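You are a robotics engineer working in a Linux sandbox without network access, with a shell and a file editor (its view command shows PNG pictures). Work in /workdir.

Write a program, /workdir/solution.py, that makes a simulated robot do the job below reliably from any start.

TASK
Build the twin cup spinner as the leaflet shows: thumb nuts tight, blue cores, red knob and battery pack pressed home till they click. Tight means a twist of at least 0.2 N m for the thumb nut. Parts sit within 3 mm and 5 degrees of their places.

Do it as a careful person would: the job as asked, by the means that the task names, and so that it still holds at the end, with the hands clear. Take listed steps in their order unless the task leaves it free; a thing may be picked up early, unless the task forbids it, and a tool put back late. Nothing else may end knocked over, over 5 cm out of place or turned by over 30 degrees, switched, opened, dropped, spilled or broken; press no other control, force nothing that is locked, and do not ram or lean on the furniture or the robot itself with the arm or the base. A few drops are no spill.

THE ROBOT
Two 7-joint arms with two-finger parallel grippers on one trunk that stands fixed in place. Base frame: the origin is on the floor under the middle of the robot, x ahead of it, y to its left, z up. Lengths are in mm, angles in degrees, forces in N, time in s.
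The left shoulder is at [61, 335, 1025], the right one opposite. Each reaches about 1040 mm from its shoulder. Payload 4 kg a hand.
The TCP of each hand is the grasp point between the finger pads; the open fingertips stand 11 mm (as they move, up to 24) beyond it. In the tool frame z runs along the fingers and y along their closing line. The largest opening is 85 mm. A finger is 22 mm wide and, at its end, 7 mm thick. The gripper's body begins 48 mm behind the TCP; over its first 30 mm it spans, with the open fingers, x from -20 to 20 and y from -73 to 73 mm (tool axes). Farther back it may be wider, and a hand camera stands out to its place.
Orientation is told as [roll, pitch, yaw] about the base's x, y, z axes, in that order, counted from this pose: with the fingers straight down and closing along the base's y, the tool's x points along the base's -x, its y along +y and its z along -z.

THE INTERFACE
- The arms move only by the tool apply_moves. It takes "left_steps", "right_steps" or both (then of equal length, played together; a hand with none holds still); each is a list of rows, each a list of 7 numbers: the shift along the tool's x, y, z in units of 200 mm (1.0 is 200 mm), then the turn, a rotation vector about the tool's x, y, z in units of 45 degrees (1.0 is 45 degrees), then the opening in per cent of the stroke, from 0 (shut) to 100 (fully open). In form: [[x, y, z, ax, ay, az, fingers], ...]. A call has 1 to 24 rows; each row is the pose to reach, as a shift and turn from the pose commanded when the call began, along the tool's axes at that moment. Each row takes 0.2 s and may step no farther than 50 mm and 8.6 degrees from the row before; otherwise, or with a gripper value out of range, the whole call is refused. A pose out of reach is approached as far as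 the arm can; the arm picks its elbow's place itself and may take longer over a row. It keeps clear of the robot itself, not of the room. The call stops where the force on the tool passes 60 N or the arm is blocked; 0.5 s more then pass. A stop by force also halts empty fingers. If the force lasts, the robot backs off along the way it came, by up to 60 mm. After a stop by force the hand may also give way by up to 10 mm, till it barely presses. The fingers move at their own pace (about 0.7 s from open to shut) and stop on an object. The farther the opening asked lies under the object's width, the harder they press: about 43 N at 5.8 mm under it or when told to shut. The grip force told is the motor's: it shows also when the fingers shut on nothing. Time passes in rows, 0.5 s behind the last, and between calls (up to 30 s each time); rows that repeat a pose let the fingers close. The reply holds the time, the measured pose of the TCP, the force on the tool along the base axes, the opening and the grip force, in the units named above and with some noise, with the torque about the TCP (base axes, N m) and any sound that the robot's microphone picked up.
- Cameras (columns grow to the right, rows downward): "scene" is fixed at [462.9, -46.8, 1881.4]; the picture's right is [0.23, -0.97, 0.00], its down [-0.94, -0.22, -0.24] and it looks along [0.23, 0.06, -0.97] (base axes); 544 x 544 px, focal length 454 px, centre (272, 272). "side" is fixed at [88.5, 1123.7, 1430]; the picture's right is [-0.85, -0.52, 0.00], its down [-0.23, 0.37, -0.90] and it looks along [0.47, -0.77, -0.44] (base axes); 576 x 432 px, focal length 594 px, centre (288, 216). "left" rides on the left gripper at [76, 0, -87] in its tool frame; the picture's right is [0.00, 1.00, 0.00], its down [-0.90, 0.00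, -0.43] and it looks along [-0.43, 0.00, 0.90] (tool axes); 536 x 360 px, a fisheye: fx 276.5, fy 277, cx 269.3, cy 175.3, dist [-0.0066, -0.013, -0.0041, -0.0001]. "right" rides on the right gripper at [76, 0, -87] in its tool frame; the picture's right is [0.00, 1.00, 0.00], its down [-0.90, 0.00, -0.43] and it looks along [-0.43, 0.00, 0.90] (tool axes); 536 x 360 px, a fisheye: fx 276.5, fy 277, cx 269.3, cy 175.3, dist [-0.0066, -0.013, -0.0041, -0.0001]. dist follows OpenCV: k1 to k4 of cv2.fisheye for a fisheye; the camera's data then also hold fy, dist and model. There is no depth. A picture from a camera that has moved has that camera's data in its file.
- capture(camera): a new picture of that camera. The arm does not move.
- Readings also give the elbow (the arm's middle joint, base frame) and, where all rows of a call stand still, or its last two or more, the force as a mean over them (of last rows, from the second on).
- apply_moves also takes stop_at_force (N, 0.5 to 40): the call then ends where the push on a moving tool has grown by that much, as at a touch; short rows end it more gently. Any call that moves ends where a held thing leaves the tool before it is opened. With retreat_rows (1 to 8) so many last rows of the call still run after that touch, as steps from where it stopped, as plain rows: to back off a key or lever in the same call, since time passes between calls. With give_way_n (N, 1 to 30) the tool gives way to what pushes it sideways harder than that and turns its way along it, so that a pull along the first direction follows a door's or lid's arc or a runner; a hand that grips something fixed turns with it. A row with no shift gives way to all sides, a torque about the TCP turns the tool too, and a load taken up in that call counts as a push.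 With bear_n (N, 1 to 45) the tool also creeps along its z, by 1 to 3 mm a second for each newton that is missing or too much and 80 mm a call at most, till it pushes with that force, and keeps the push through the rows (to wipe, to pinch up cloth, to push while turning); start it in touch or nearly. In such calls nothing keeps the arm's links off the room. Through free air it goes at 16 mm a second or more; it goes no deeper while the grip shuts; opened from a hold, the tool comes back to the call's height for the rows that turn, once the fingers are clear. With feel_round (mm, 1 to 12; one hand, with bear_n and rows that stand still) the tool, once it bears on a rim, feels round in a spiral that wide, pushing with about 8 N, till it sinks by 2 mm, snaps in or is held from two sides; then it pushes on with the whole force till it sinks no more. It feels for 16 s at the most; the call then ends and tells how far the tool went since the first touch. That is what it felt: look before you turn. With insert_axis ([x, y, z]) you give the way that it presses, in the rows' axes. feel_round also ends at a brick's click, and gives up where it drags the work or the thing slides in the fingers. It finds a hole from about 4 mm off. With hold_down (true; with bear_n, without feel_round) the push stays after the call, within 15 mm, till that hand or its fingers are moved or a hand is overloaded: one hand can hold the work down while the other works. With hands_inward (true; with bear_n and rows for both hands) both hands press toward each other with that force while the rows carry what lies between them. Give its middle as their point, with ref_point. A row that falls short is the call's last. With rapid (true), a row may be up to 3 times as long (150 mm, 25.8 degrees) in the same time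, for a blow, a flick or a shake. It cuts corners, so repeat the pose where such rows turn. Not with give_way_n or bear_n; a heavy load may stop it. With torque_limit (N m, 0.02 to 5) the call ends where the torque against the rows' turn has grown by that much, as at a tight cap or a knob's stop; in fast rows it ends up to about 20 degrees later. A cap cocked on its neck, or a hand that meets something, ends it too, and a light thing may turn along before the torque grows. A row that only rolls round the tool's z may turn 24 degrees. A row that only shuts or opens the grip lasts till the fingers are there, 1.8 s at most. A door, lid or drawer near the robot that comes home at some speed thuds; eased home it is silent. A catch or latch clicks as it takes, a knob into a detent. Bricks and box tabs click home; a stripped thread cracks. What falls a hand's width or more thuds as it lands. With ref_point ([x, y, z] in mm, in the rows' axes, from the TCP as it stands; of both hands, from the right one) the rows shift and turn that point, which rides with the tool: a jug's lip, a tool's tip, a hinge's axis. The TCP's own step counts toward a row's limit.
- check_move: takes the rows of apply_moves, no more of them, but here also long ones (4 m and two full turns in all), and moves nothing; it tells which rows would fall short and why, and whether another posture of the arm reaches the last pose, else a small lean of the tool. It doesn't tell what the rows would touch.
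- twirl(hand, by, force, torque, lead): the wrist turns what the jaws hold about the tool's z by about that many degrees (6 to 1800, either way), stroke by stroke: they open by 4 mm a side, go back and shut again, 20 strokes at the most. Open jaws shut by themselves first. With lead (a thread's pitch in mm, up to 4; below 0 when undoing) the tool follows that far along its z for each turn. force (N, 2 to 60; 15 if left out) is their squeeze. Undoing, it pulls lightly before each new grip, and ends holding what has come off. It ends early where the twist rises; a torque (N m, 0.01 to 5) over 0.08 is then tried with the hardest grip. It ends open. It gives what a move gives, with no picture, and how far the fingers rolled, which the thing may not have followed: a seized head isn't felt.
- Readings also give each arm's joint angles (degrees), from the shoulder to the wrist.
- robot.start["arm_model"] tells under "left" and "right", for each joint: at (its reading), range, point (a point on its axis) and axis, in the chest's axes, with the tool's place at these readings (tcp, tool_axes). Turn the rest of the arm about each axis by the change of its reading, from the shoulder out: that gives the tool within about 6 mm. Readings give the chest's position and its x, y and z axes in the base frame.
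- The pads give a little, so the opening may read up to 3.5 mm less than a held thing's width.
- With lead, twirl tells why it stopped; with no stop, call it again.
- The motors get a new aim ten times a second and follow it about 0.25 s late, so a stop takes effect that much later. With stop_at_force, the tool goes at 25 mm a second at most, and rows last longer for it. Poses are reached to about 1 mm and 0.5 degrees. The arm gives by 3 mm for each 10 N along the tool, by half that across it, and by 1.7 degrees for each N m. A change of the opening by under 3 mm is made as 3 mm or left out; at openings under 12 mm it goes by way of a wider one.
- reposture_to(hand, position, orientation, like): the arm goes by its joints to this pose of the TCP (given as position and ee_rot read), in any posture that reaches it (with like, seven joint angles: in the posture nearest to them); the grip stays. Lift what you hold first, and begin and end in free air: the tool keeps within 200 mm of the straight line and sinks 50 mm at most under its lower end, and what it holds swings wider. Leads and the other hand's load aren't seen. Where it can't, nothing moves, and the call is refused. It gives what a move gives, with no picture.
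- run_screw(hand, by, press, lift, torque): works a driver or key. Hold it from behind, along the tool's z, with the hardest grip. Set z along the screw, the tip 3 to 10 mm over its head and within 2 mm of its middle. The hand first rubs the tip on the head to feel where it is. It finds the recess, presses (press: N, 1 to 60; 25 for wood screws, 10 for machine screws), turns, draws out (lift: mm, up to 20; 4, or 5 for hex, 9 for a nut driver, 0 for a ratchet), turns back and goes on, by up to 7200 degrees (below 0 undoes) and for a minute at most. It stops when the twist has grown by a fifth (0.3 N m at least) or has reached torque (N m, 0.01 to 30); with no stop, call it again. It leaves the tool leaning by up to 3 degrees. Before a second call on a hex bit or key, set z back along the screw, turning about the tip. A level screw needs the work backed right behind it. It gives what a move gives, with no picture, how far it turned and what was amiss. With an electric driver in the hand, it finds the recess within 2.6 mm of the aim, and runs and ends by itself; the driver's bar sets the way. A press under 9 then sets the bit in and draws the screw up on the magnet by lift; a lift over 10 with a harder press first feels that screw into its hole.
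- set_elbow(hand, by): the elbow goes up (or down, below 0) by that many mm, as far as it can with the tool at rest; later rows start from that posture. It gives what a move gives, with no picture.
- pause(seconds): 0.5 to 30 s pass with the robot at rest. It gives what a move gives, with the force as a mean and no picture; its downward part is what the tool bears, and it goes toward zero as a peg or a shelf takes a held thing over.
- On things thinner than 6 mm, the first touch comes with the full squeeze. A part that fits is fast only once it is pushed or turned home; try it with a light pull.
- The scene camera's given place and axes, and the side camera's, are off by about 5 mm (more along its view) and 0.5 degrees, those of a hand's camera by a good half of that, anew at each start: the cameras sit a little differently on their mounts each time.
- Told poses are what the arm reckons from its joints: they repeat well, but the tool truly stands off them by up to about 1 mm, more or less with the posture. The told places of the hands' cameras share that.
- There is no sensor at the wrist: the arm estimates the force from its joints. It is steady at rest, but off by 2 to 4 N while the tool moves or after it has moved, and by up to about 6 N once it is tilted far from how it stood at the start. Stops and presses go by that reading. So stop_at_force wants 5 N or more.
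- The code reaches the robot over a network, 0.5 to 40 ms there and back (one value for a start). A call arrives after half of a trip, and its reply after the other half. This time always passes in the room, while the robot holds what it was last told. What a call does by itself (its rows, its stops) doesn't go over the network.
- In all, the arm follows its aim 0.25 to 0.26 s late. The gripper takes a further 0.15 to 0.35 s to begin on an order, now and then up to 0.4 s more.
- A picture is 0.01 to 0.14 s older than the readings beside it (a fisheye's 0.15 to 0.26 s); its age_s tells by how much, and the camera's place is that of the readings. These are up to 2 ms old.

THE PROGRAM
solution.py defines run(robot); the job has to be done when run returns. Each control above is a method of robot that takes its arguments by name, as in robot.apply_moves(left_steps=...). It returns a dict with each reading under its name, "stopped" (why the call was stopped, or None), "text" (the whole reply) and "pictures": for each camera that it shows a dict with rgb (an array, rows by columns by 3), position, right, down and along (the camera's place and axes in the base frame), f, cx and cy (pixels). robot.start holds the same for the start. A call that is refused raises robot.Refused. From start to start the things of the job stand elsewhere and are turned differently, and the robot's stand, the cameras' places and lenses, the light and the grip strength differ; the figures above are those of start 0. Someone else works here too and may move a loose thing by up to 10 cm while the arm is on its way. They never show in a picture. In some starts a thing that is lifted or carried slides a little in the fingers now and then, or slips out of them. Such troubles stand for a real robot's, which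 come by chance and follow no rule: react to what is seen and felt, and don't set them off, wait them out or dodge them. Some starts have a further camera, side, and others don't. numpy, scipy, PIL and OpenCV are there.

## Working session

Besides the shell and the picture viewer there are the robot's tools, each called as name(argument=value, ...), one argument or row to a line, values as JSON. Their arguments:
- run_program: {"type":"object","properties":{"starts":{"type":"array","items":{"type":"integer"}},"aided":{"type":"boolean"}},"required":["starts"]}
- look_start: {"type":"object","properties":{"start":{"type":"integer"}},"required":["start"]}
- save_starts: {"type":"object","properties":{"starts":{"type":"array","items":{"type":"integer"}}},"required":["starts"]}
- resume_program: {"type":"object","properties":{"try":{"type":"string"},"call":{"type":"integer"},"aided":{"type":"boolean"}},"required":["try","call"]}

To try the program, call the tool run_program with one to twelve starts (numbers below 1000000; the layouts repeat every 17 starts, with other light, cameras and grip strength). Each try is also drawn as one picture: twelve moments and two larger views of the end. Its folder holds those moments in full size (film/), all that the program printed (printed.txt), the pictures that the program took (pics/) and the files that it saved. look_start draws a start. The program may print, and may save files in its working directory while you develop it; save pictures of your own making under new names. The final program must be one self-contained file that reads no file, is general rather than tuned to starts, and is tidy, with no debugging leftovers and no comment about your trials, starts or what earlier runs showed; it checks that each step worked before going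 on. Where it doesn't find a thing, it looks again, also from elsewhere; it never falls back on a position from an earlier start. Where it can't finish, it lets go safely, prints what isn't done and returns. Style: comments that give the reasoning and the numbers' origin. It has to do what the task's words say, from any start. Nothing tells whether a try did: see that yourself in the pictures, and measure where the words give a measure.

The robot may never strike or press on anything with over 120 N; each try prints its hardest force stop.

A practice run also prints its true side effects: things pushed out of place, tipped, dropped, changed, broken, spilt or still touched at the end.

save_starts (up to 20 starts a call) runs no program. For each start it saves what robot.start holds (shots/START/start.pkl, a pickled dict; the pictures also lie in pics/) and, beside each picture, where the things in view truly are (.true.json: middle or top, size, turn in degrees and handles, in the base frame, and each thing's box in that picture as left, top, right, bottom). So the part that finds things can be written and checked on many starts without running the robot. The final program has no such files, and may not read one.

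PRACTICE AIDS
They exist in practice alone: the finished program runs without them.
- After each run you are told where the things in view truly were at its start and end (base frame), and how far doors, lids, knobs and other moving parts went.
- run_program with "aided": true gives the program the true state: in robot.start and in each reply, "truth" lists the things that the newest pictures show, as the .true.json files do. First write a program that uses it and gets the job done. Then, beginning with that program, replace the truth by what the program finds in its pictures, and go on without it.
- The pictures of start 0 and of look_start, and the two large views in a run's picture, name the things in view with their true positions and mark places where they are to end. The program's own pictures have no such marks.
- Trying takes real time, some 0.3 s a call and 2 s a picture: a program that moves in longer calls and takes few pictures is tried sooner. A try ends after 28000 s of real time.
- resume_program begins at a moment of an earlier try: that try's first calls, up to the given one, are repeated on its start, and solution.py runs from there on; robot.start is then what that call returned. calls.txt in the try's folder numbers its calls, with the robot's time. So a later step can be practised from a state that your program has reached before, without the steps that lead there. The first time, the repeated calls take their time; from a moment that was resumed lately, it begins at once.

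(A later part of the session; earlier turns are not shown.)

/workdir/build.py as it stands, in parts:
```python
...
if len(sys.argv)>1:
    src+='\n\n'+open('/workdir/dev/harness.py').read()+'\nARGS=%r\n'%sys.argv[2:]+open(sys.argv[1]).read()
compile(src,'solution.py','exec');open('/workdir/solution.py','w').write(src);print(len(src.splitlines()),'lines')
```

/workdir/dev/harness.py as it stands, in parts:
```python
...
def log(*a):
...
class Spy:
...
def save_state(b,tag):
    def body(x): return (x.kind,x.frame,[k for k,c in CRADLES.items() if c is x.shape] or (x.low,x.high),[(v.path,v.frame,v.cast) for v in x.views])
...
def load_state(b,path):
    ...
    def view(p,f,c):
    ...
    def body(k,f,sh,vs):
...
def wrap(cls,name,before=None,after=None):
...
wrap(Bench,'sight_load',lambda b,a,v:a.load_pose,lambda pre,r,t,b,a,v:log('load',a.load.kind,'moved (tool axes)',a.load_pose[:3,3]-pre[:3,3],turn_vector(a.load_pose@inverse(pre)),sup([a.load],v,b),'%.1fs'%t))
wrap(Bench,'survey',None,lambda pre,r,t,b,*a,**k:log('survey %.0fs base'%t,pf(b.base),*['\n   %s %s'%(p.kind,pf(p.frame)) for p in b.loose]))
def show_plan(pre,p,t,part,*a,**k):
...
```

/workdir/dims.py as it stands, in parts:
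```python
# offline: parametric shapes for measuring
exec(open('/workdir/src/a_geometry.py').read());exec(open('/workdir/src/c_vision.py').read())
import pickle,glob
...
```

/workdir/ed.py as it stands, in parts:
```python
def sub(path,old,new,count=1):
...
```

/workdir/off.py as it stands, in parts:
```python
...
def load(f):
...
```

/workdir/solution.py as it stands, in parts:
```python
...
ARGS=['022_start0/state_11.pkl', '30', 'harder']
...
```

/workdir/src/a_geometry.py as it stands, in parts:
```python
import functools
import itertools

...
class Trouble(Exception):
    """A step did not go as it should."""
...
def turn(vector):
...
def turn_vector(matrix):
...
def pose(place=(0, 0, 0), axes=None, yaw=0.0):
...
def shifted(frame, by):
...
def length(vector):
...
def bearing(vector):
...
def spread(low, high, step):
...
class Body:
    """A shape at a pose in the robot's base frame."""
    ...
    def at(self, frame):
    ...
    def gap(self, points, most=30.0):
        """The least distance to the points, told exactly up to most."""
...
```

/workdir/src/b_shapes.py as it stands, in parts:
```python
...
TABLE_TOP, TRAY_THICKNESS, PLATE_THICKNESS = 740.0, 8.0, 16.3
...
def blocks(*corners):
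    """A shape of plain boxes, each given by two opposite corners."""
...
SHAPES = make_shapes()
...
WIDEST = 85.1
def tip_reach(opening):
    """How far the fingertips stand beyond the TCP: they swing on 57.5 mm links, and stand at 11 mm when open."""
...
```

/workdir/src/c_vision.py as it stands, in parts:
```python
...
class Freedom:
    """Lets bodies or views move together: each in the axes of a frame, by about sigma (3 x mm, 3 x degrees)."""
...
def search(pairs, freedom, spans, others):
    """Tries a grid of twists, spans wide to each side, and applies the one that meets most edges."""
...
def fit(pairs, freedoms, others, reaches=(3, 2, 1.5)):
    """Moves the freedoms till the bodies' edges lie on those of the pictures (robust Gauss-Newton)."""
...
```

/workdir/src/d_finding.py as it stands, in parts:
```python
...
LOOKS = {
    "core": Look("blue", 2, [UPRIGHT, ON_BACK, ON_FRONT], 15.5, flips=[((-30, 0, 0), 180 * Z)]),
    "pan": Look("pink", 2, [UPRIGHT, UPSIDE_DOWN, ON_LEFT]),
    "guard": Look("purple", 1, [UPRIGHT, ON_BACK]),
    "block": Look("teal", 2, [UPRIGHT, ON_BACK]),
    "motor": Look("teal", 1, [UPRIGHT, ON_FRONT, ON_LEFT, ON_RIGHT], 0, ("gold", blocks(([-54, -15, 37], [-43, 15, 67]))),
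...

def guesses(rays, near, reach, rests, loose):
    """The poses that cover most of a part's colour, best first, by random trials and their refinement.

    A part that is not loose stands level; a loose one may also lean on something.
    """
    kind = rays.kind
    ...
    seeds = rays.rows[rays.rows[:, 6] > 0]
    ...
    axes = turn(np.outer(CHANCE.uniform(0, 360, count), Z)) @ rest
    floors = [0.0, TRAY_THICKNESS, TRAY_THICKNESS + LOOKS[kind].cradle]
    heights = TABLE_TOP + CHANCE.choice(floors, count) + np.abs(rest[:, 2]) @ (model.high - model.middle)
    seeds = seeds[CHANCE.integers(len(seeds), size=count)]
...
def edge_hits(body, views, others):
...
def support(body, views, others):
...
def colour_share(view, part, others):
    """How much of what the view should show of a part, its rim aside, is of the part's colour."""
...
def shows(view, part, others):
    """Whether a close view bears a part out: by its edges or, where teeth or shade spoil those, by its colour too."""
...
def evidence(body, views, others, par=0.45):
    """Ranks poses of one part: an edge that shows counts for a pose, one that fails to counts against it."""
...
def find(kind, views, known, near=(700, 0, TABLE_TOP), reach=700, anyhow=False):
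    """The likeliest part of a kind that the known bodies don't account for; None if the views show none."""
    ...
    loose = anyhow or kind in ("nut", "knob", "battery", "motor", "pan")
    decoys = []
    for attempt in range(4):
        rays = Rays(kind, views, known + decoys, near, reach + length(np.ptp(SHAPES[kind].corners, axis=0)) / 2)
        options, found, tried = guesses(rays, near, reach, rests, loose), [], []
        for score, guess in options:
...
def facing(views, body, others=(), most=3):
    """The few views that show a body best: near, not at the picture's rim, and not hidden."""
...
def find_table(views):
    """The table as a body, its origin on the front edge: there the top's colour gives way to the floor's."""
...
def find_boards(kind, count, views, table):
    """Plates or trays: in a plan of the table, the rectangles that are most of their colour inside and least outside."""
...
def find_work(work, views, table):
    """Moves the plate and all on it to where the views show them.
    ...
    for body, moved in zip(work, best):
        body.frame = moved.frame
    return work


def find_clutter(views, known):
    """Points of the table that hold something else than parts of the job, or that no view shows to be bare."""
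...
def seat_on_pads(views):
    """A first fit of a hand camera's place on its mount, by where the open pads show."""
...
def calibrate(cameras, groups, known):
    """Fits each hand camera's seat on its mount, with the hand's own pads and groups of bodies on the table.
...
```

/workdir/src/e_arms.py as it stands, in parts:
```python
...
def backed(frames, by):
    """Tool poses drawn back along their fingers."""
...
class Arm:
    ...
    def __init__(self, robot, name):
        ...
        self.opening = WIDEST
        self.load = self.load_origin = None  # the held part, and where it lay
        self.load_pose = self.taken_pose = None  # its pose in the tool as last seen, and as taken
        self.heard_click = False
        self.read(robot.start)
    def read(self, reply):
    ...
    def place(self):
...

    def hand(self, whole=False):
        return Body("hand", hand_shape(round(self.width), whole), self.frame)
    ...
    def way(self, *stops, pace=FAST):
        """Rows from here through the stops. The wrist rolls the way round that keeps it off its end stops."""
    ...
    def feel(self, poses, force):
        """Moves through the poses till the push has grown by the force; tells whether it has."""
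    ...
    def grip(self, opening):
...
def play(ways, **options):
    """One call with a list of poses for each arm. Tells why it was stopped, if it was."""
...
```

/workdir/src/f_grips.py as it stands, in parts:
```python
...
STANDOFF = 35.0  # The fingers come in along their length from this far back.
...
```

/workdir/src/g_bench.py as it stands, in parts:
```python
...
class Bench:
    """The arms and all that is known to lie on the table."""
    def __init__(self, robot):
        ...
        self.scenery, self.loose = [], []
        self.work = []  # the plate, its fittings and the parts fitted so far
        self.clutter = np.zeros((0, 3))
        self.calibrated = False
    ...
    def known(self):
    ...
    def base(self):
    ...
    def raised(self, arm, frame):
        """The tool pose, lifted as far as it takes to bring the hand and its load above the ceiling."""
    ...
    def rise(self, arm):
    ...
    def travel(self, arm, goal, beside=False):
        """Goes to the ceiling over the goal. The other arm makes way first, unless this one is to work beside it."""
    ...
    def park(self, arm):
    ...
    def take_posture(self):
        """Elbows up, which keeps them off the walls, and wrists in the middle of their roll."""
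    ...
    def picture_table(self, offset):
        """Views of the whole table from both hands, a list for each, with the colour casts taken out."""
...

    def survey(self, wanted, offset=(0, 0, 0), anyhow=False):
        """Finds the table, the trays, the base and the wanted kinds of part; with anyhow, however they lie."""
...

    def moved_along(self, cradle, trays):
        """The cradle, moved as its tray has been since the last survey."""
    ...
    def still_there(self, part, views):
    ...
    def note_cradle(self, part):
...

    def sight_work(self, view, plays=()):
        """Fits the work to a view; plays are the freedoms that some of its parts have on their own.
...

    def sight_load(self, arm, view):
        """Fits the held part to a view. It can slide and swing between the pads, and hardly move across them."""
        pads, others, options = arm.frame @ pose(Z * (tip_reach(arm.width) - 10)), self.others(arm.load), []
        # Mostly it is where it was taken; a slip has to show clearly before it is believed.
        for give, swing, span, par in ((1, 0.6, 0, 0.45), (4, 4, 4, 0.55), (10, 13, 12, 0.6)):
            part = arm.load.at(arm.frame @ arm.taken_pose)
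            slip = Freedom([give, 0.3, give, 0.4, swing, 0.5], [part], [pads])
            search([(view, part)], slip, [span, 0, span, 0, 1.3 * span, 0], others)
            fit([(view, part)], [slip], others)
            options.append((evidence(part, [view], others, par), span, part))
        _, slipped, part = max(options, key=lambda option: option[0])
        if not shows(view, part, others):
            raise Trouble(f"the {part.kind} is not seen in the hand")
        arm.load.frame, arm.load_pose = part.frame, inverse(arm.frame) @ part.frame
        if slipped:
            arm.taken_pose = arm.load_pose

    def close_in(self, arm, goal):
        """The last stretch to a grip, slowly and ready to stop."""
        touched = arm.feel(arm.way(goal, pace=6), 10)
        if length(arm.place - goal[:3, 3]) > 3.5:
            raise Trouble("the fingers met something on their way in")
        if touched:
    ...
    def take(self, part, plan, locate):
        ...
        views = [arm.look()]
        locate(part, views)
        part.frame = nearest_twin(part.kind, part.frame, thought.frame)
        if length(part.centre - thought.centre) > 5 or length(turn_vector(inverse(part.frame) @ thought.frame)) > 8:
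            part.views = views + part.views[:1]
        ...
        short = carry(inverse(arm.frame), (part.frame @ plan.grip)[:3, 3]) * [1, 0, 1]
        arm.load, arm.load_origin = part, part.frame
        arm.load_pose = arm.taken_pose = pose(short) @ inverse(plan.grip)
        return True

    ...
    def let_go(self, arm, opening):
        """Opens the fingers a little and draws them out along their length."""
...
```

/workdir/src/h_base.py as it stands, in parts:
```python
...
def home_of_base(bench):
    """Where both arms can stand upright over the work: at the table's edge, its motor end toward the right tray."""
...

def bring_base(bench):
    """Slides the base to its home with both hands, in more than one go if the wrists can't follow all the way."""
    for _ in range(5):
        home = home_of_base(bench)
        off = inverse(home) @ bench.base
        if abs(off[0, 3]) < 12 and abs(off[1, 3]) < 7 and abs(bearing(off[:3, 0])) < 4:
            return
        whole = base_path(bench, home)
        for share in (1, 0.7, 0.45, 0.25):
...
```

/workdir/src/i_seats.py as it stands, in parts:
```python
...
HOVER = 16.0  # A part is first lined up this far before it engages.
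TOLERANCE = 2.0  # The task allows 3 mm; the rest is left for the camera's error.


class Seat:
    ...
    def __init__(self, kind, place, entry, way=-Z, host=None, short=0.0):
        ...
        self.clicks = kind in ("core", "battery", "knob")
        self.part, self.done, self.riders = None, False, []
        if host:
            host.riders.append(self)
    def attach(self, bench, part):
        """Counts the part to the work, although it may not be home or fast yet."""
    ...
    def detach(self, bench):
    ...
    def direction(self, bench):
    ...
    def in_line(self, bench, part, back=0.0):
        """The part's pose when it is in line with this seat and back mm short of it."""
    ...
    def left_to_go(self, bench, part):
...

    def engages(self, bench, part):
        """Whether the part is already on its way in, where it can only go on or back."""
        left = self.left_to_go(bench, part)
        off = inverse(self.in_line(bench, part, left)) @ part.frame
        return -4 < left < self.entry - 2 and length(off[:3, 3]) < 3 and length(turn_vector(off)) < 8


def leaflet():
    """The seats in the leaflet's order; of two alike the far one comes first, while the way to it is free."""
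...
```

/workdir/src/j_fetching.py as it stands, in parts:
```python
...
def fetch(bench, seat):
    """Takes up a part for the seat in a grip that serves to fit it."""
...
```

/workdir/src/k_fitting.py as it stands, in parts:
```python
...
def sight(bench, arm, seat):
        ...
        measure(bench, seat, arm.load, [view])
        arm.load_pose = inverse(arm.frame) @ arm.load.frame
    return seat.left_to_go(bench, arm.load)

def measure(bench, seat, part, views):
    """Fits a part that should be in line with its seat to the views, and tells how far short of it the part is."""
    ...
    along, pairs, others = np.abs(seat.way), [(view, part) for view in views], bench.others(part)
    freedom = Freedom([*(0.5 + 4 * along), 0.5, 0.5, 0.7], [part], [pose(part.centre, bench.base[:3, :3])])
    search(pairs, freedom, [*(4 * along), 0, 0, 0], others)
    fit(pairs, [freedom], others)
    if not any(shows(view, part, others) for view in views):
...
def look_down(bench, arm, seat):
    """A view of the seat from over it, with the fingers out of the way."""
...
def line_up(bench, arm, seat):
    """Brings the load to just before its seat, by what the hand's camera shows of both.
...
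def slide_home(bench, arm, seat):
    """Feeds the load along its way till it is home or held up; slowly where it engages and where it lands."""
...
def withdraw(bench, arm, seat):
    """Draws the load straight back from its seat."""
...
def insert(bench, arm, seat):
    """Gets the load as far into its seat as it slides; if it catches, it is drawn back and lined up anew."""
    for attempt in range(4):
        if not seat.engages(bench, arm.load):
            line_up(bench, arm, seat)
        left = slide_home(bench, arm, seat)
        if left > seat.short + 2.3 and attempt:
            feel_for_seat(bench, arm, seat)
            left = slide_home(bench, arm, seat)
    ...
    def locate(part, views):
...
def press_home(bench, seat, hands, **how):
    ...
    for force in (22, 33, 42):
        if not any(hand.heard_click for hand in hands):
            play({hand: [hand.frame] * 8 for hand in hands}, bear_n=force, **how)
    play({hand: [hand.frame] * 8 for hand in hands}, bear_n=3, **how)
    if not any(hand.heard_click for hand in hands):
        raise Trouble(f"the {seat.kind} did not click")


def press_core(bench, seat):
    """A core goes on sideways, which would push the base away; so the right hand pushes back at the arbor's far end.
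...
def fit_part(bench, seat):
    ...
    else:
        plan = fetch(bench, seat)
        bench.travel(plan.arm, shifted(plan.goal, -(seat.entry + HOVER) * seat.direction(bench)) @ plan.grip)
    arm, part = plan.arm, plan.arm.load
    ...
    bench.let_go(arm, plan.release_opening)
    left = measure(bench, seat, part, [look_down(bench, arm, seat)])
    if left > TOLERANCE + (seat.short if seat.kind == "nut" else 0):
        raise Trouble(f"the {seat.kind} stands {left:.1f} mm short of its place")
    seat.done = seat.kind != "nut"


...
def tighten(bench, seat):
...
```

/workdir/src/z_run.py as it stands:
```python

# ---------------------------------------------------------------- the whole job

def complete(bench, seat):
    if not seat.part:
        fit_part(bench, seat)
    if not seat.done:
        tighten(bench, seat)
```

View /workdir/v/a.png

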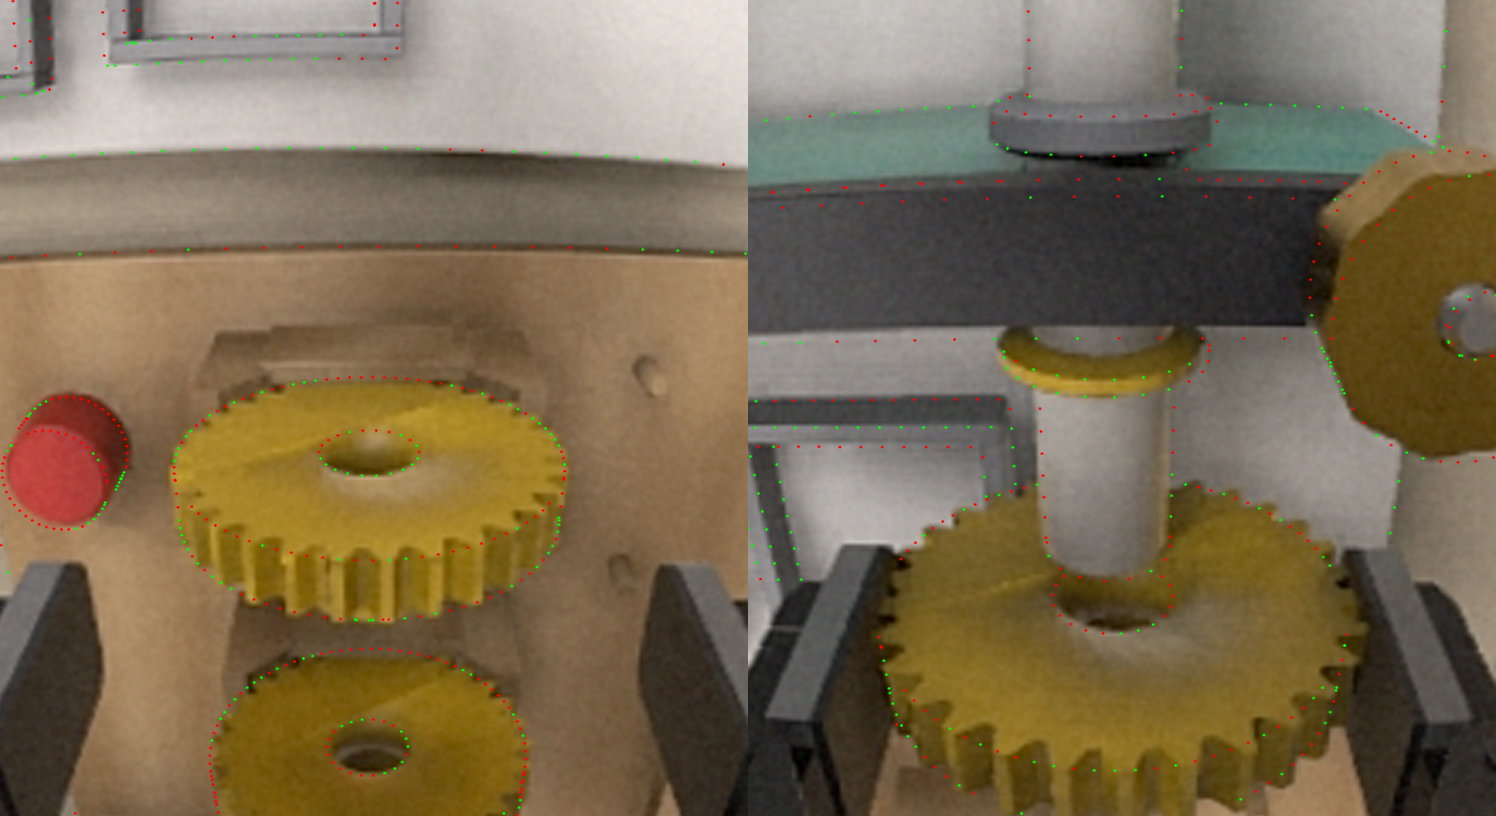

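```bash
cd /workdir && cat > /tmp/e1.py <<'EOF'
from ed import sub
s=open('src/g_bench.py').read()
a=s.index('    def sight_load');b=s.index('    def close_in')
s=s[:a]+'''    def sight_load(self, arm, view):
        """Fits the held part to a view. It can slide and swing between the pads, and hardly move across them.

        Mostly it is where it was taken, and a slip has to show clearly before it is believed; above all one
        along the line of sight, which changes nothing in the picture but the part's size.
        """
        pads, others, options = arm.frame @ pose(Z * (tip_reach(arm.width) - 10)), self.others(arm.load), []
        sideways, _, ahead = arm.frame[:3, :3].T @ (pads[:3, 3] - view.place)
        line_of_sight = pads @ pose(axes=turn(Y * np.degrees(np.arctan2(sideways, ahead))))
        for frame, slide, sink, swing, par in ((line_of_sight, 1, 0.3, 0.6, 0.45), (pads, 0.5, 6, 3, 0.55),
                                               (pads, 4, 4, 5, 0.63), (pads, 12, 12, 15, 0.66)):
            part = arm.load.at(arm.frame @ arm.taken_pose)
            slip = Freedom([slide, 0.3, sink, 0.4, swing, 0.5], [part], [frame])
            search([(view, part)], slip, [slide, 0, sink, 0, swing, 0], others)
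            fit([(view, part)], [slip], others)
            options.append((evidence(part, [view], others, par), frame is pads, part))
        _, slipped, part = max(options, key=lambda option: option[0])
        if not shows(view, part, others):
            raise Trouble(f"the {part.kind} is not seen in the hand")
        arm.note_load(part.frame, slipped)

'''+s[b:]
a=s.index('    def survey');b=s.index('    def moved_along')
s=s[:a]+'''    def survey(self, offset):
        """Finds the table, the trays and the base, and forgets the loose parts that have moved. Returns the views."""
        cameras = self.picture_table(offset)
        views = sum(cameras, [])
        for camera in () if self.calibrated else cameras:
            seat_on_pads(camera)
        table = find_table(views)
        trays = find_boards("tray", 2, views, table)
        find_work(self.work, views, table)
        mounts = calibrate(cameras, [self.work] + [[tray] for tray in trays], [table] + trays + self.work)
        if not self.calibrated:
            self.left.mount, self.right.mount = mounts
            self.calibrated = True
        # A wall may stand at the table's end, which is some 345 mm from a tray's middle.
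        walls = [Body("wall", blocks(([0, 0, 0], [1200, 500 * side, 2000])),
                      pose([0, side * (max(side * tray.place[1] for tray in trays) + 335), 0])) for side in (-1, 1)]
        cradles = [self.moved_along(body, trays) for body in self.scenery if body.kind == "cradle"]
        self.scenery = [table] + trays + walls + cradles
        self.loose = [part for part in self.loose if self.still_there(part, views)]
        return views

    def find_loose(self, wanted, views, anyhow):
        """Looks for the wanted kinds of part, with anyhow however they lie. Tells whether all are now known."""
        for kind in LOOKS:
            for _ in range(wanted.count(kind) - sum(part.kind == kind for part in self.loose)):
                part = find(kind, views, self.known)
                if anyhow and (part is None or support(part, facing(views, part, self.known), self.known) < 0.7):
                    part = find(kind, views, self.known, anyhow=True) or part
                if part:
                    part.views = facing(views, part, self.known)
                    self.loose.append(part)
                    self.note_cradle(part)
        self.clutter = find_clutter(views, self.known)
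        return len(self.loose) >= len(wanted)

'''+s[b:]
open('src/g_bench.py','w').write(s)
sub('src/g_bench.py','''        self.work = []  # the plate, its fittings and the parts fitted so far
''','''        self.work = [Body(kind, SHAPES[kind], np.eye(4)) for kind in ("plate", "base")]  # and the parts fitted so far
        self.doubted = []  # loose parts that have already given a false alarm
''')
sub('src/d_finding.py','''        body.frame = moved.frame
    return work
''','''        body.frame = moved.frame
''')
sub('src/g_bench.py','''        arm.load, arm.load_origin = part, part.frame
        arm.load_pose = arm.taken_pose = pose(short) @ inverse(plan.grip)
''','''        arm.load, arm.taken_at, arm.taken_width = part, arm.frame, arm.width
        arm.note_load(arm.frame @ pose(short) @ inverse(plan.grip))
''')
sub('src/g_bench.py','''        locate(part, views)
        part.frame = nearest''','''        locate(part, views)
        self.check_neighbours(part, views[0])
        part.frame = nearest''')
sub('src/g_bench.py','''    def sight_work(''','''    def check_neighbours(self, part, view):
        """A part that has left its place nearby may now stand in the hand's way."""
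        for other in self.loose:
            if other is not part and other not in self.doubted and other.gap(part.skin, 150) < 150:
                hits = edge_hits(other, [view], self.known)
                if len(hits) > 30 and hits.mean() < 0.3 and colour_share(view, other, self.known) < 0.3:
                    self.doubted.append(other)
                    raise Trouble(f"the {other.kind} is not where it was seen")

    def sight_work(''')
sub('src/e_arms.py','''        self.load = self.load_origin = None  # the held part, and where it lay
        self.load_pose = self.taken_pose = None  # its pose in the tool as last seen, and as taken
''','''        self.load = self.load_pose = None  # the held part, and its pose in the tool as last seen
        self.taken_at = self.taken_width = self.taken_pose = None  # the tool's pose, its opening and that pose, as taken
''')
sub('src/e_arms.py','''    def hand(self, whole=False):''','''    def note_load(self, frame, lasting=True):
        self.load.frame, self.load_pose = frame, inverse(self.frame) @ frame
        if lasting:
            self.taken_pose = self.load_pose

    def hand(self, whole=False):''')
sub('src/k_fitting.py','''        arm.load_pose = inverse(arm.frame) @ arm.load.frame
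''','''        arm.note_load(arm.load.frame)
''')
sub('src/k_fitting.py','''    freedom = Freedom([*(0.5 + 4 * along), 0.5, 0.5, 0.7], [part], [pose(part.centre, bench.base[:3, :3])])
    search(pairs, freedom, [*(4 * along), 0, 0, 0], others)
''','''    spans = 6 * along + seat.slack
    freedom = Freedom([*(0.5 + 0.7 * spans), 0.5, 0.5, 0.7], [part], [pose(part.centre, bench.base[:3, :3])])
    search(pairs, freedom, [*spans, 0, 0, 0], others)
''')
sub('src/k_fitting.py','''    """Gets the load as far into its seat as it slides; if it catches, it is drawn back and lined up anew."""
    for attempt in range(4):
        if not seat.engages(bench, arm.load):
            line_up(bench, arm, seat)
        left = slide_home(bench, arm, seat)
        if left > seat.short + 2.3 and attempt:
''','''    """Gets the load as far into its seat as it slides; if feeling round won't do, it is drawn back and lined up anew."""
    for _ in range(3):
        if not seat.engages(bench, arm.load):
            line_up(bench, arm, seat)
        left = slide_home(bench, arm, seat)
        if left > seat.short + 2.3:
''')
sub('src/k_fitting.py','''    left = measure(bench, seat, part, [look_down(bench, arm, seat)])
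    if left > TOLERANCE + (seat.short if seat.kind == "nut" else 0):
        raise Trouble(f"the {seat.kind} stands {left:.1f} mm short of its place")
    seat.done = seat.kind != "nut"
''','''    measure(bench, seat, part, [look_down(bench, arm, seat)])
    if not seat.is_home(bench, seat.short if seat.kind == "nut" else 0):
        raise Trouble(f"the {seat.kind} does not sit in its place")
    seat.done = seat.kind != "nut"
''')
sub('src/k_fitting.py','''        if not any(hand.heard_click for hand in hands):
            play({hand: [hand.frame] * 8 for hand in hands}, bear_n=force, **how)
    play({hand: [hand.frame] * 8 for hand in hands}, bear_n=3, **how)
    if not any(hand.heard_click for hand in hands):
''','''        play({hand: [hand.frame] * 8 for hand in hands}, bear_n=force, **how)
        seat.clicked |= any(hand.heard_click for hand in hands)
        if seat.clicked:
            break
    play({hand: [hand.frame] * 8 for hand in hands}, bear_n=3, **how)
    if not seat.clicked:
''')
sub('src/k_fitting.py','''        plan = fetch(bench, seat)
''','''        plan, seat.clicked = fetch(bench, seat), False
''')
sub('src/i_seats.py','''        self.part, self.done, self.riders = None, False, []
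''','''        self.slack = {"pan": 3 * (X + Y), "arbor": 3 * X}.get(kind, 0)  # how far it may lie off the seat's line
        self.part, self.done, self.clicked, self.riders = None, False, False, []
''')
sub('src/i_seats.py','''    def engages(self, bench, part):
        """Whether the part is already on its way in, where it can only go on or back."""
        left = self.left_to_go(bench, part)
        off = inverse(self.in_line(bench, part, left)) @ part.frame
        return -4 < left < self.entry - 2 and length(off[:3, 3]) < 3 and length(turn_vector(off)) < 8
''','''    def is_near(self, bench, part, most_left, most_aside, most_turn):
        left = self.left_to_go(bench, part)
        off = inverse(self.in_line(bench, part, left)) @ part.frame
        return -6 < left < most_left and length(off[:3, 3]) < most_aside and length(turn_vector(off)) < most_turn

    def engages(self, bench, part):
        """Whether the part is already on its way in, where it can only go on or back."""
        return self.is_near(bench, part, self.entry - 2, 6, 10)

    def is_home(self, bench, but_for=0.0):
        """The task allows 3 mm and 5 degrees; the rest of that is left for the camera's error."""
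        return self.is_near(bench, self.part, 2 + but_for, 2.7, 4)
''')
sub('src/i_seats.py','''TOLERANCE = 2.0  # The task allows 3 mm; the rest is left for the camera's error.
''','')
sub('src/h_base.py','''def bring_base(bench):
    """Slides the base to its home with both hands, in more than one go if the wrists can't follow all the way."""
    for _ in range(5):
        home = home_of_base(bench)
        off = inverse(home) @ bench.base
        if abs(off[0, 3]) < 12 and abs(off[1, 3]) < 7 and abs(bearing(off[:3, 0])) < 4:
            return
''','''def base_astray(bench):
    """How far the base is off its home; up to 1 it is as good as there."""
    off = inverse(home_of_base(bench)) @ bench.base
    return max(abs(off[0, 3]) / 12, abs(off[1, 3]) / 7, abs(bearing(off[:3, 0])) / 4)


def bring_base(bench):
    """Slides the base to its home with both hands, in more than one go if the wrists can't follow all the way."""
    for _ in range(5):
        if base_astray(bench) < 1:
            return
        home = home_of_base(bench)
''')
sub('src/d_finding.py','''    floors = [0.0, TRAY_THICKNESS, TRAY_THICKNESS + LOOKS[kind].cradle]
''','''    floors = [0.0, TRAY_THICKNESS, TRAY_THICKNESS + LOOKS[kind].cradle] + list(perches)
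''')
sub('src/d_finding.py','''def guesses(rays, near, reach, rests, loose):''','''def guesses(rays, near, reach, rests, loose, perches):''')
sub('src/d_finding.py','''    A part that is not loose stands level; a loose one may also lean on something.
''','''    A part that is not loose stands level; a loose one may also lean on something. It lies on the table,
    on a tray, in a cradle, or at one of the heights in perches.
''')
sub('src/d_finding.py','''    decoys = []
''','''    perches = PLATE_THICKNESS + np.array([0, 20, 45, 70]) if anyhow else ()  # It may have fallen on the work.
    decoys = []
''')
sub('src/d_finding.py','guesses(rays, near, reach, rests, loose), [], []','guesses(rays, near, reach, rests, loose, perches), [], []')
open('src/z_run.py','w').write('''

# ---------------------------------------------------------------- the whole job

# Each new look at the table is from other places than the last, in case something was hidden.
SURVEY_OFFSETS = ((0, 0, 0), (-25, 30, 15), (10, -30, 30), (-45, 0, 5))
MOST_SETBACKS = 7  # in a row, without another part fitted


def inspect(bench, seat, views):
    """Checks a fitted part against the views. It is given up only if its place is in plain sight and empty."""
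    part, was = seat.part, seat.part.frame
    near = facing(views, part, bench.known)
    try:
        measure(bench, seat, part, near)
        seat.done &= seat.is_home(bench)
    except Trouble:
        part.frame = was
        if len(edge_hits(part, near, bench.known)) > 60 and not any(rider.part for rider in seat.riders):
            seat.detach(bench)


def look_into(bench, seat, views):
    """A part that slipped from the fingers over its seat may have dropped right in."""
    options = []
    for back in spread(0, seat.entry, 8):
        part = Body(seat.kind, SHAPES[seat.kind], shifted(seat.frame(bench), -back * seat.direction(bench)))
        near = facing(views, part, bench.known)
        with contextlib.suppress(Trouble):
            measure(bench, seat, part, near)
            options.append((support(part, near, bench.known), part))
    proof, part = max(options, key=lambda option: option[0], default=(0, None))
    if proof > 0.55:
        seat.attach(bench, part)


def take_stock(bench, seats, offsets, anyhow):
    """Looks the table over: what sits in its seat, and where the other parts lie. Looks again if one is missing."""
    for offset in itertools.islice(offsets, 3):
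        views = bench.survey(offset)
        for seat in seats:
            if seat.part:
                inspect(bench, seat, views)
        empty = [seat for seat in seats if not seat.part]
        if empty and anyhow:
            look_into(bench, empty[0], views)
        if bench.find_loose([seat.kind for seat in empty if not seat.part], views, anyhow):
            return
        anyhow = True


def build(bench, seats):
    """Fits what is still to be fitted, in the leaflet's order."""
    # Once parts are on the base, it is moved only if it has strayed far; that is by the nuts, which may turn.
    if base_astray(bench) > (3 if any(seat.part for seat in seats) else 1):
        for seat in seats:
            seat.done &= seat.kind != "nut"
        bring_base(bench)
    for seat in seats:
        if not seat.done and not (seat.kind == "nut" and seat.part and seat.is_home(bench, seat.short)):
            fit_part(bench, seat)
        if not seat.done:
            tighten(bench, seat)


def unload(bench, arm, seat):
    """Gets rid of a held part: it is left in its seat if it is on its way in, and else put back by touch."""
    part = arm.load
    if seat and part.kind == seat.kind and seat.engages(bench, part):
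        seat.clicked |= arm.heard_click
        seat.attach(bench, part)
    else:
        if seat and part.kind == seat.kind and seat.is_near(bench, part, seat.entry + 5, 15, 30):
            withdraw(bench, arm, seat)
        bench.travel(arm, arm.taken_at)
        arm.feel(arm.way(shifted(arm.taken_at, -3 * Z), pace=5), 6)
    bench.let_go(arm, min(arm.width + 9, WIDEST))


def free_hands(bench, seats):
    """After a setback, gets both hands empty and back to their perches without disturbing more."""
    seat = next((seat for seat in seats if not seat.part), None)
    reply = bench.robot.pause(seconds=1)
    for arm in bench.arms:
        arm.read(reply)
        if arm.load and arm.width < arm.taken_width - 4:
            bench.loose = [part for part in bench.loose if part is not arm.load]
            arm.load = None
    for arm in sorted(bench.arms, key=lambda arm: arm.load is not None):
        with contextlib.suppress(Trouble):
            if arm.load:
                unload(bench, arm, seat)
            elif bench.raised(arm, arm.frame)[2, 3] > arm.place[2] + 2:
                arm.grip(max(arm.opening, min(arm.width + 9, WIDEST)) if arm.opening < arm.width else arm.opening)
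                arm.feel(arm.way(backed(arm.frame, STANDOFF), pace=5), 15)
            bench.rise(arm)
    for arm in bench.arms:
        with contextlib.suppress(Trouble):
            bench.park(arm)
    bench.take_posture()


def run(robot):
    bench, seats = Bench(robot), leaflet()
    offsets, setbacks, most_done, finished = itertools.cycle(SURVEY_OFFSETS), 0, 0, False
    bench.take_posture()
    while not finished and setbacks < MOST_SETBACKS:
        try:
            take_stock(bench, seats, offsets, setbacks > 0)
            finished = all(seat.done for seat in seats)
            if not finished:
                build(bench, seats)
        except (Trouble, robot.Refused, ValueError) as trouble:
            print("Setback:", trouble)
            with contextlib.suppress(robot.Refused):
                free_hands(bench, seats)
        done = sum(seat.done for seat in seats)
        setbacks, most_done = 1 if done > most_done else setbacks + 1, max(done, most_done)
    with contextlib.suppress(Trouble):
        for arm in bench.arms:
            bench.park(arm)
    undone = [seat.kind for seat in seats if not seat.done]
    if finished:
        print("The spinner is built.")
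    else:
        print("Not done:", ", ".join(undone) or "the last look at the spinner")
''')
sub('src/a_geometry.py','import functools\n','import contextlib\nimport functools\n')
sub('dev/harness.py',"""wrap(Bench,'survey',None,""","""wrap(Bench,'find_loose',None,""")
open('dev/job.py','w').write('''# args: state path or -, then options
_run,_Bench,_leaflet=run,Bench,leaflet
def run(robot):
    global JOB,SEATS,Bench,leaflet
    spy=Spy(robot);b=JOB=_Bench(spy);SEATS=_leaflet();Bench=lambda r:b;leaflet=lambda:SEATS
    def done(pre,r,t,b,s):
        if s.done: save_state(b,str(SEATS.index(s)))
    for f in ('fit_part','tighten'): wrap(None,f,lambda b,s:log('--- seat',SEATS.index(s),s.kind),done)
    wrap(None,'bring_base',None,lambda *a:save_state(b,'base'))
    wrap(None,'take_stock',lambda *a:log('--- stock'),lambda *a:save_state(b,'stock%d'%spy.n))
    wrap(None,'free_hands',lambda *a:log('--- SETBACK',traceback.format_exc()))
    try:
        if ARGS[0]!='-':
            load_state(b,'/workdir/runs/'+ARGS[0])
            if 'stock' not in ARGS:
                b.take_posture=lambda:b.__dict__.pop('take_posture');ts=take_stock
                globals()['take_stock']=lambda *a:globals().update(take_stock=ts)
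        _run(spy)
    except Exception: log(traceback.format_exc());print(traceback.format_exc())
''')
EOF
PYTHONPATH=. python3 /tmp/e1.py; grep -n "TOLERANCE\|load_origin" src/*.py; python3 build.py dev/job.py 022_start0/state_11.pkl harder
```

```text
2394 lines
```

resume_program(
  try="022_start0",
  call=431,
)

```text
start 0: the program ran to its end; ended at 1768 s after 430 calls; force stops 0; side effects: none; picture: runs/030_start0/film.png
truly, at the start (base frame, mm): spinner base middle [718.0, 40.0, 790.0], turned -89.0 degrees; pink drip pan middle [645.0, 444.0, 757.0], turned -92.0 degrees; bearing block middle [752.0, -177.0, 778.0], turned -90.0 degrees; clamp bar middle [752.0, -277.0, 762.0], turned -90.0 degrees; white arbor middle [798.0, 374.0, 771.0], turned -111.0 degrees; yellow gear middle [617.0, -184.0, 796.0], turned 92.0 degrees; pink drip pan middle [641.0, 314.0, 757.0], turned -92.0 degrees; bearing block middle [752.0, -227.0, 778.0], turned -90.0 degrees; clamp bar middle [752.0, -324.0, 762.0], turned -90.0 degrees; white arbor middle [853.0, 372.0, 771.0], turned -111.0 degrees; yellow gear middle [617.0, -249.0, 796.0], turned 92.0 degrees; spinner motor middle [617.0, -361.0, 791.0], turned -90.0 degrees; gear guard middle [754.0, -382.0, 801.0], turned -90.0 degrees; blue cup core middle [725.0, 437.0, 792.0], turned 114.0 degrees; blue cup core middle [721.0, 317.0, 792.0], turned 112.0 degrees; thumb nut middle [581.0, 471.0, 755.0], turned -92.0 degrees
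truly, at the end (base frame, mm): spinner base middle [601.0, 29.0, 790.0], turned -91.0 degrees; pink drip pan middle [559.0, 134.0, 765.0], turned -91.0 degrees; bearing block middle [602.0, 64.0, 786.0], turned -91.0 degrees; clamp bar middle [601.0, 64.0, 820.0], turned -91.0 degrees; white arbor middle [556.0, 53.0, 808.0], turned -1.0 degrees; yellow gear middle [644.0, -46.0, 807.0], turned -3.0 degrees; pink drip pan middle [648.0, 132.0, 765.0], turned -91.0 degrees; bearing block middle [600.0, -16.0, 786.0], turned -91.0 degrees; clamp bar middle [600.0, -15.0, 820.0], turned -91.0 degrees; white arbor middle [647.0, 51.0, 808.0], turned -2.0 degrees; yellow gear middle [555.0, -45.0, 807.0], turned -2.0 degrees; spinner motor middle [617.0, -361.0, 791.0], turned -90.0 degrees; gear guard middle [781.0, -467.0, 793.0], turned -90.0 degrees; blue cup core middle [557.0, 155.0, 808.0], turned 177.0 degrees; blue cup core middle [650.0, 153.0, 808.0], turned 19.0 degrees; thumb nut middle [676.0, -17.0, 831.0], turned -155.0 degrees
Setback: a move was stopped: stopped in row 3 (right hand): the held thing left the tool; the commanded pose is now the measured one
Setback: the core does not sit in its place
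Setback: row 1 steps farther than a row can; nothing moved
Setback: the fingers can't get at the pan
Setback: the fingers can't get at the pan
Setback: the fingers can't get at the pan
Setback: the fingers can't get at the pan
Setback: the fingers can't get at the pan
Setback: the fingers can't get at the pan
Not done: pan, pan, arbor, battery, motor, knob, guard
```

```bash
cd /workdir && ls && ls runs | tail -5 && cat lg.sh && wc -l src/*.py && ls runs/030_start0 | head -50
```

```text
all.sh
bak
build.py
c1.py
c2.py
crop.py
dev
dimfit.py
dims.py
dump.py
e6
ed.py
ex
geo.py
k1.py
k2.py
k3.py
k4.py
k5.py
lg.sh
lib0.py
lib1.py
m1.pkl
m1.py
m2.py
m3.py
m4.py
m5.py
off.py
pics
q1.py
q2.py
rect.py
runs
sheet.py
shots
solution.py
src
start0
sv.py
t1.py
t2.py
t3.py
t4.py
t5.py
t6.py
t7.py
truth.py
v
026_start0
027_start0
028_start0
029_start0
030_start0
# compact log: lg.sh run [from-pattern]
f=$(ls -d /workdir/runs/$1*|head -1)/log.txt
grep -v -E '^  view|^review|^work|^load' $f | grep -v -E '^  #[0-9]+ t[0-9]+ [0-9]+ [lr]  .* w [0-9.]+ $' | sed -n "/${2:-.}/,\$p" | grep -v "^plan" | cut -c1-${3:-260}
   229 src/a_geometry.py
   150 src/b_shapes.py
   261 src/c_vision.py
   428 src/d_finding.py
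   160 src/e_arms.py
   132 src/f_grips.py
   264 src/g_bench.py
   105 src/h_base.py
    93 src/i_seats.py
   114 src/j_fetching.py
   221 src/k_fitting.py
   126 src/z_run.py
  2283 total
calls.txt
film
film.png
log.txt
pics
printed.txt
solution.py
state_1.pkl
state_12.pkl
state_13.pkl
state_14.pkl
state_15.pkl
state_stock534.pkl
state_stock595.pkl
state_stock711.pkl
state_stock740.pkl
state_stock769.pkl
state_stock798.pkl
state_stock827.pkl
state_stock856.pkl
v001.pkl
v002.pkl
v003.pkl
v004.pkl
v005.pkl
v006.pkl
v007.pkl
v008.pkl
v009.pkl
v010.pkl
v011.pkl
v012.pkl
v013.pkl
v014.pkl
v015.pkl
v016.pkl
v017.pkl
v018.pkl
v019.pkl
v020.pkl
v021.pkl
v022.pkl
v023.pkl
v024.pkl
v025.pkl
v026.pkl
v027.pkl
v028.pkl
v029.pkl
v030.pkl
```

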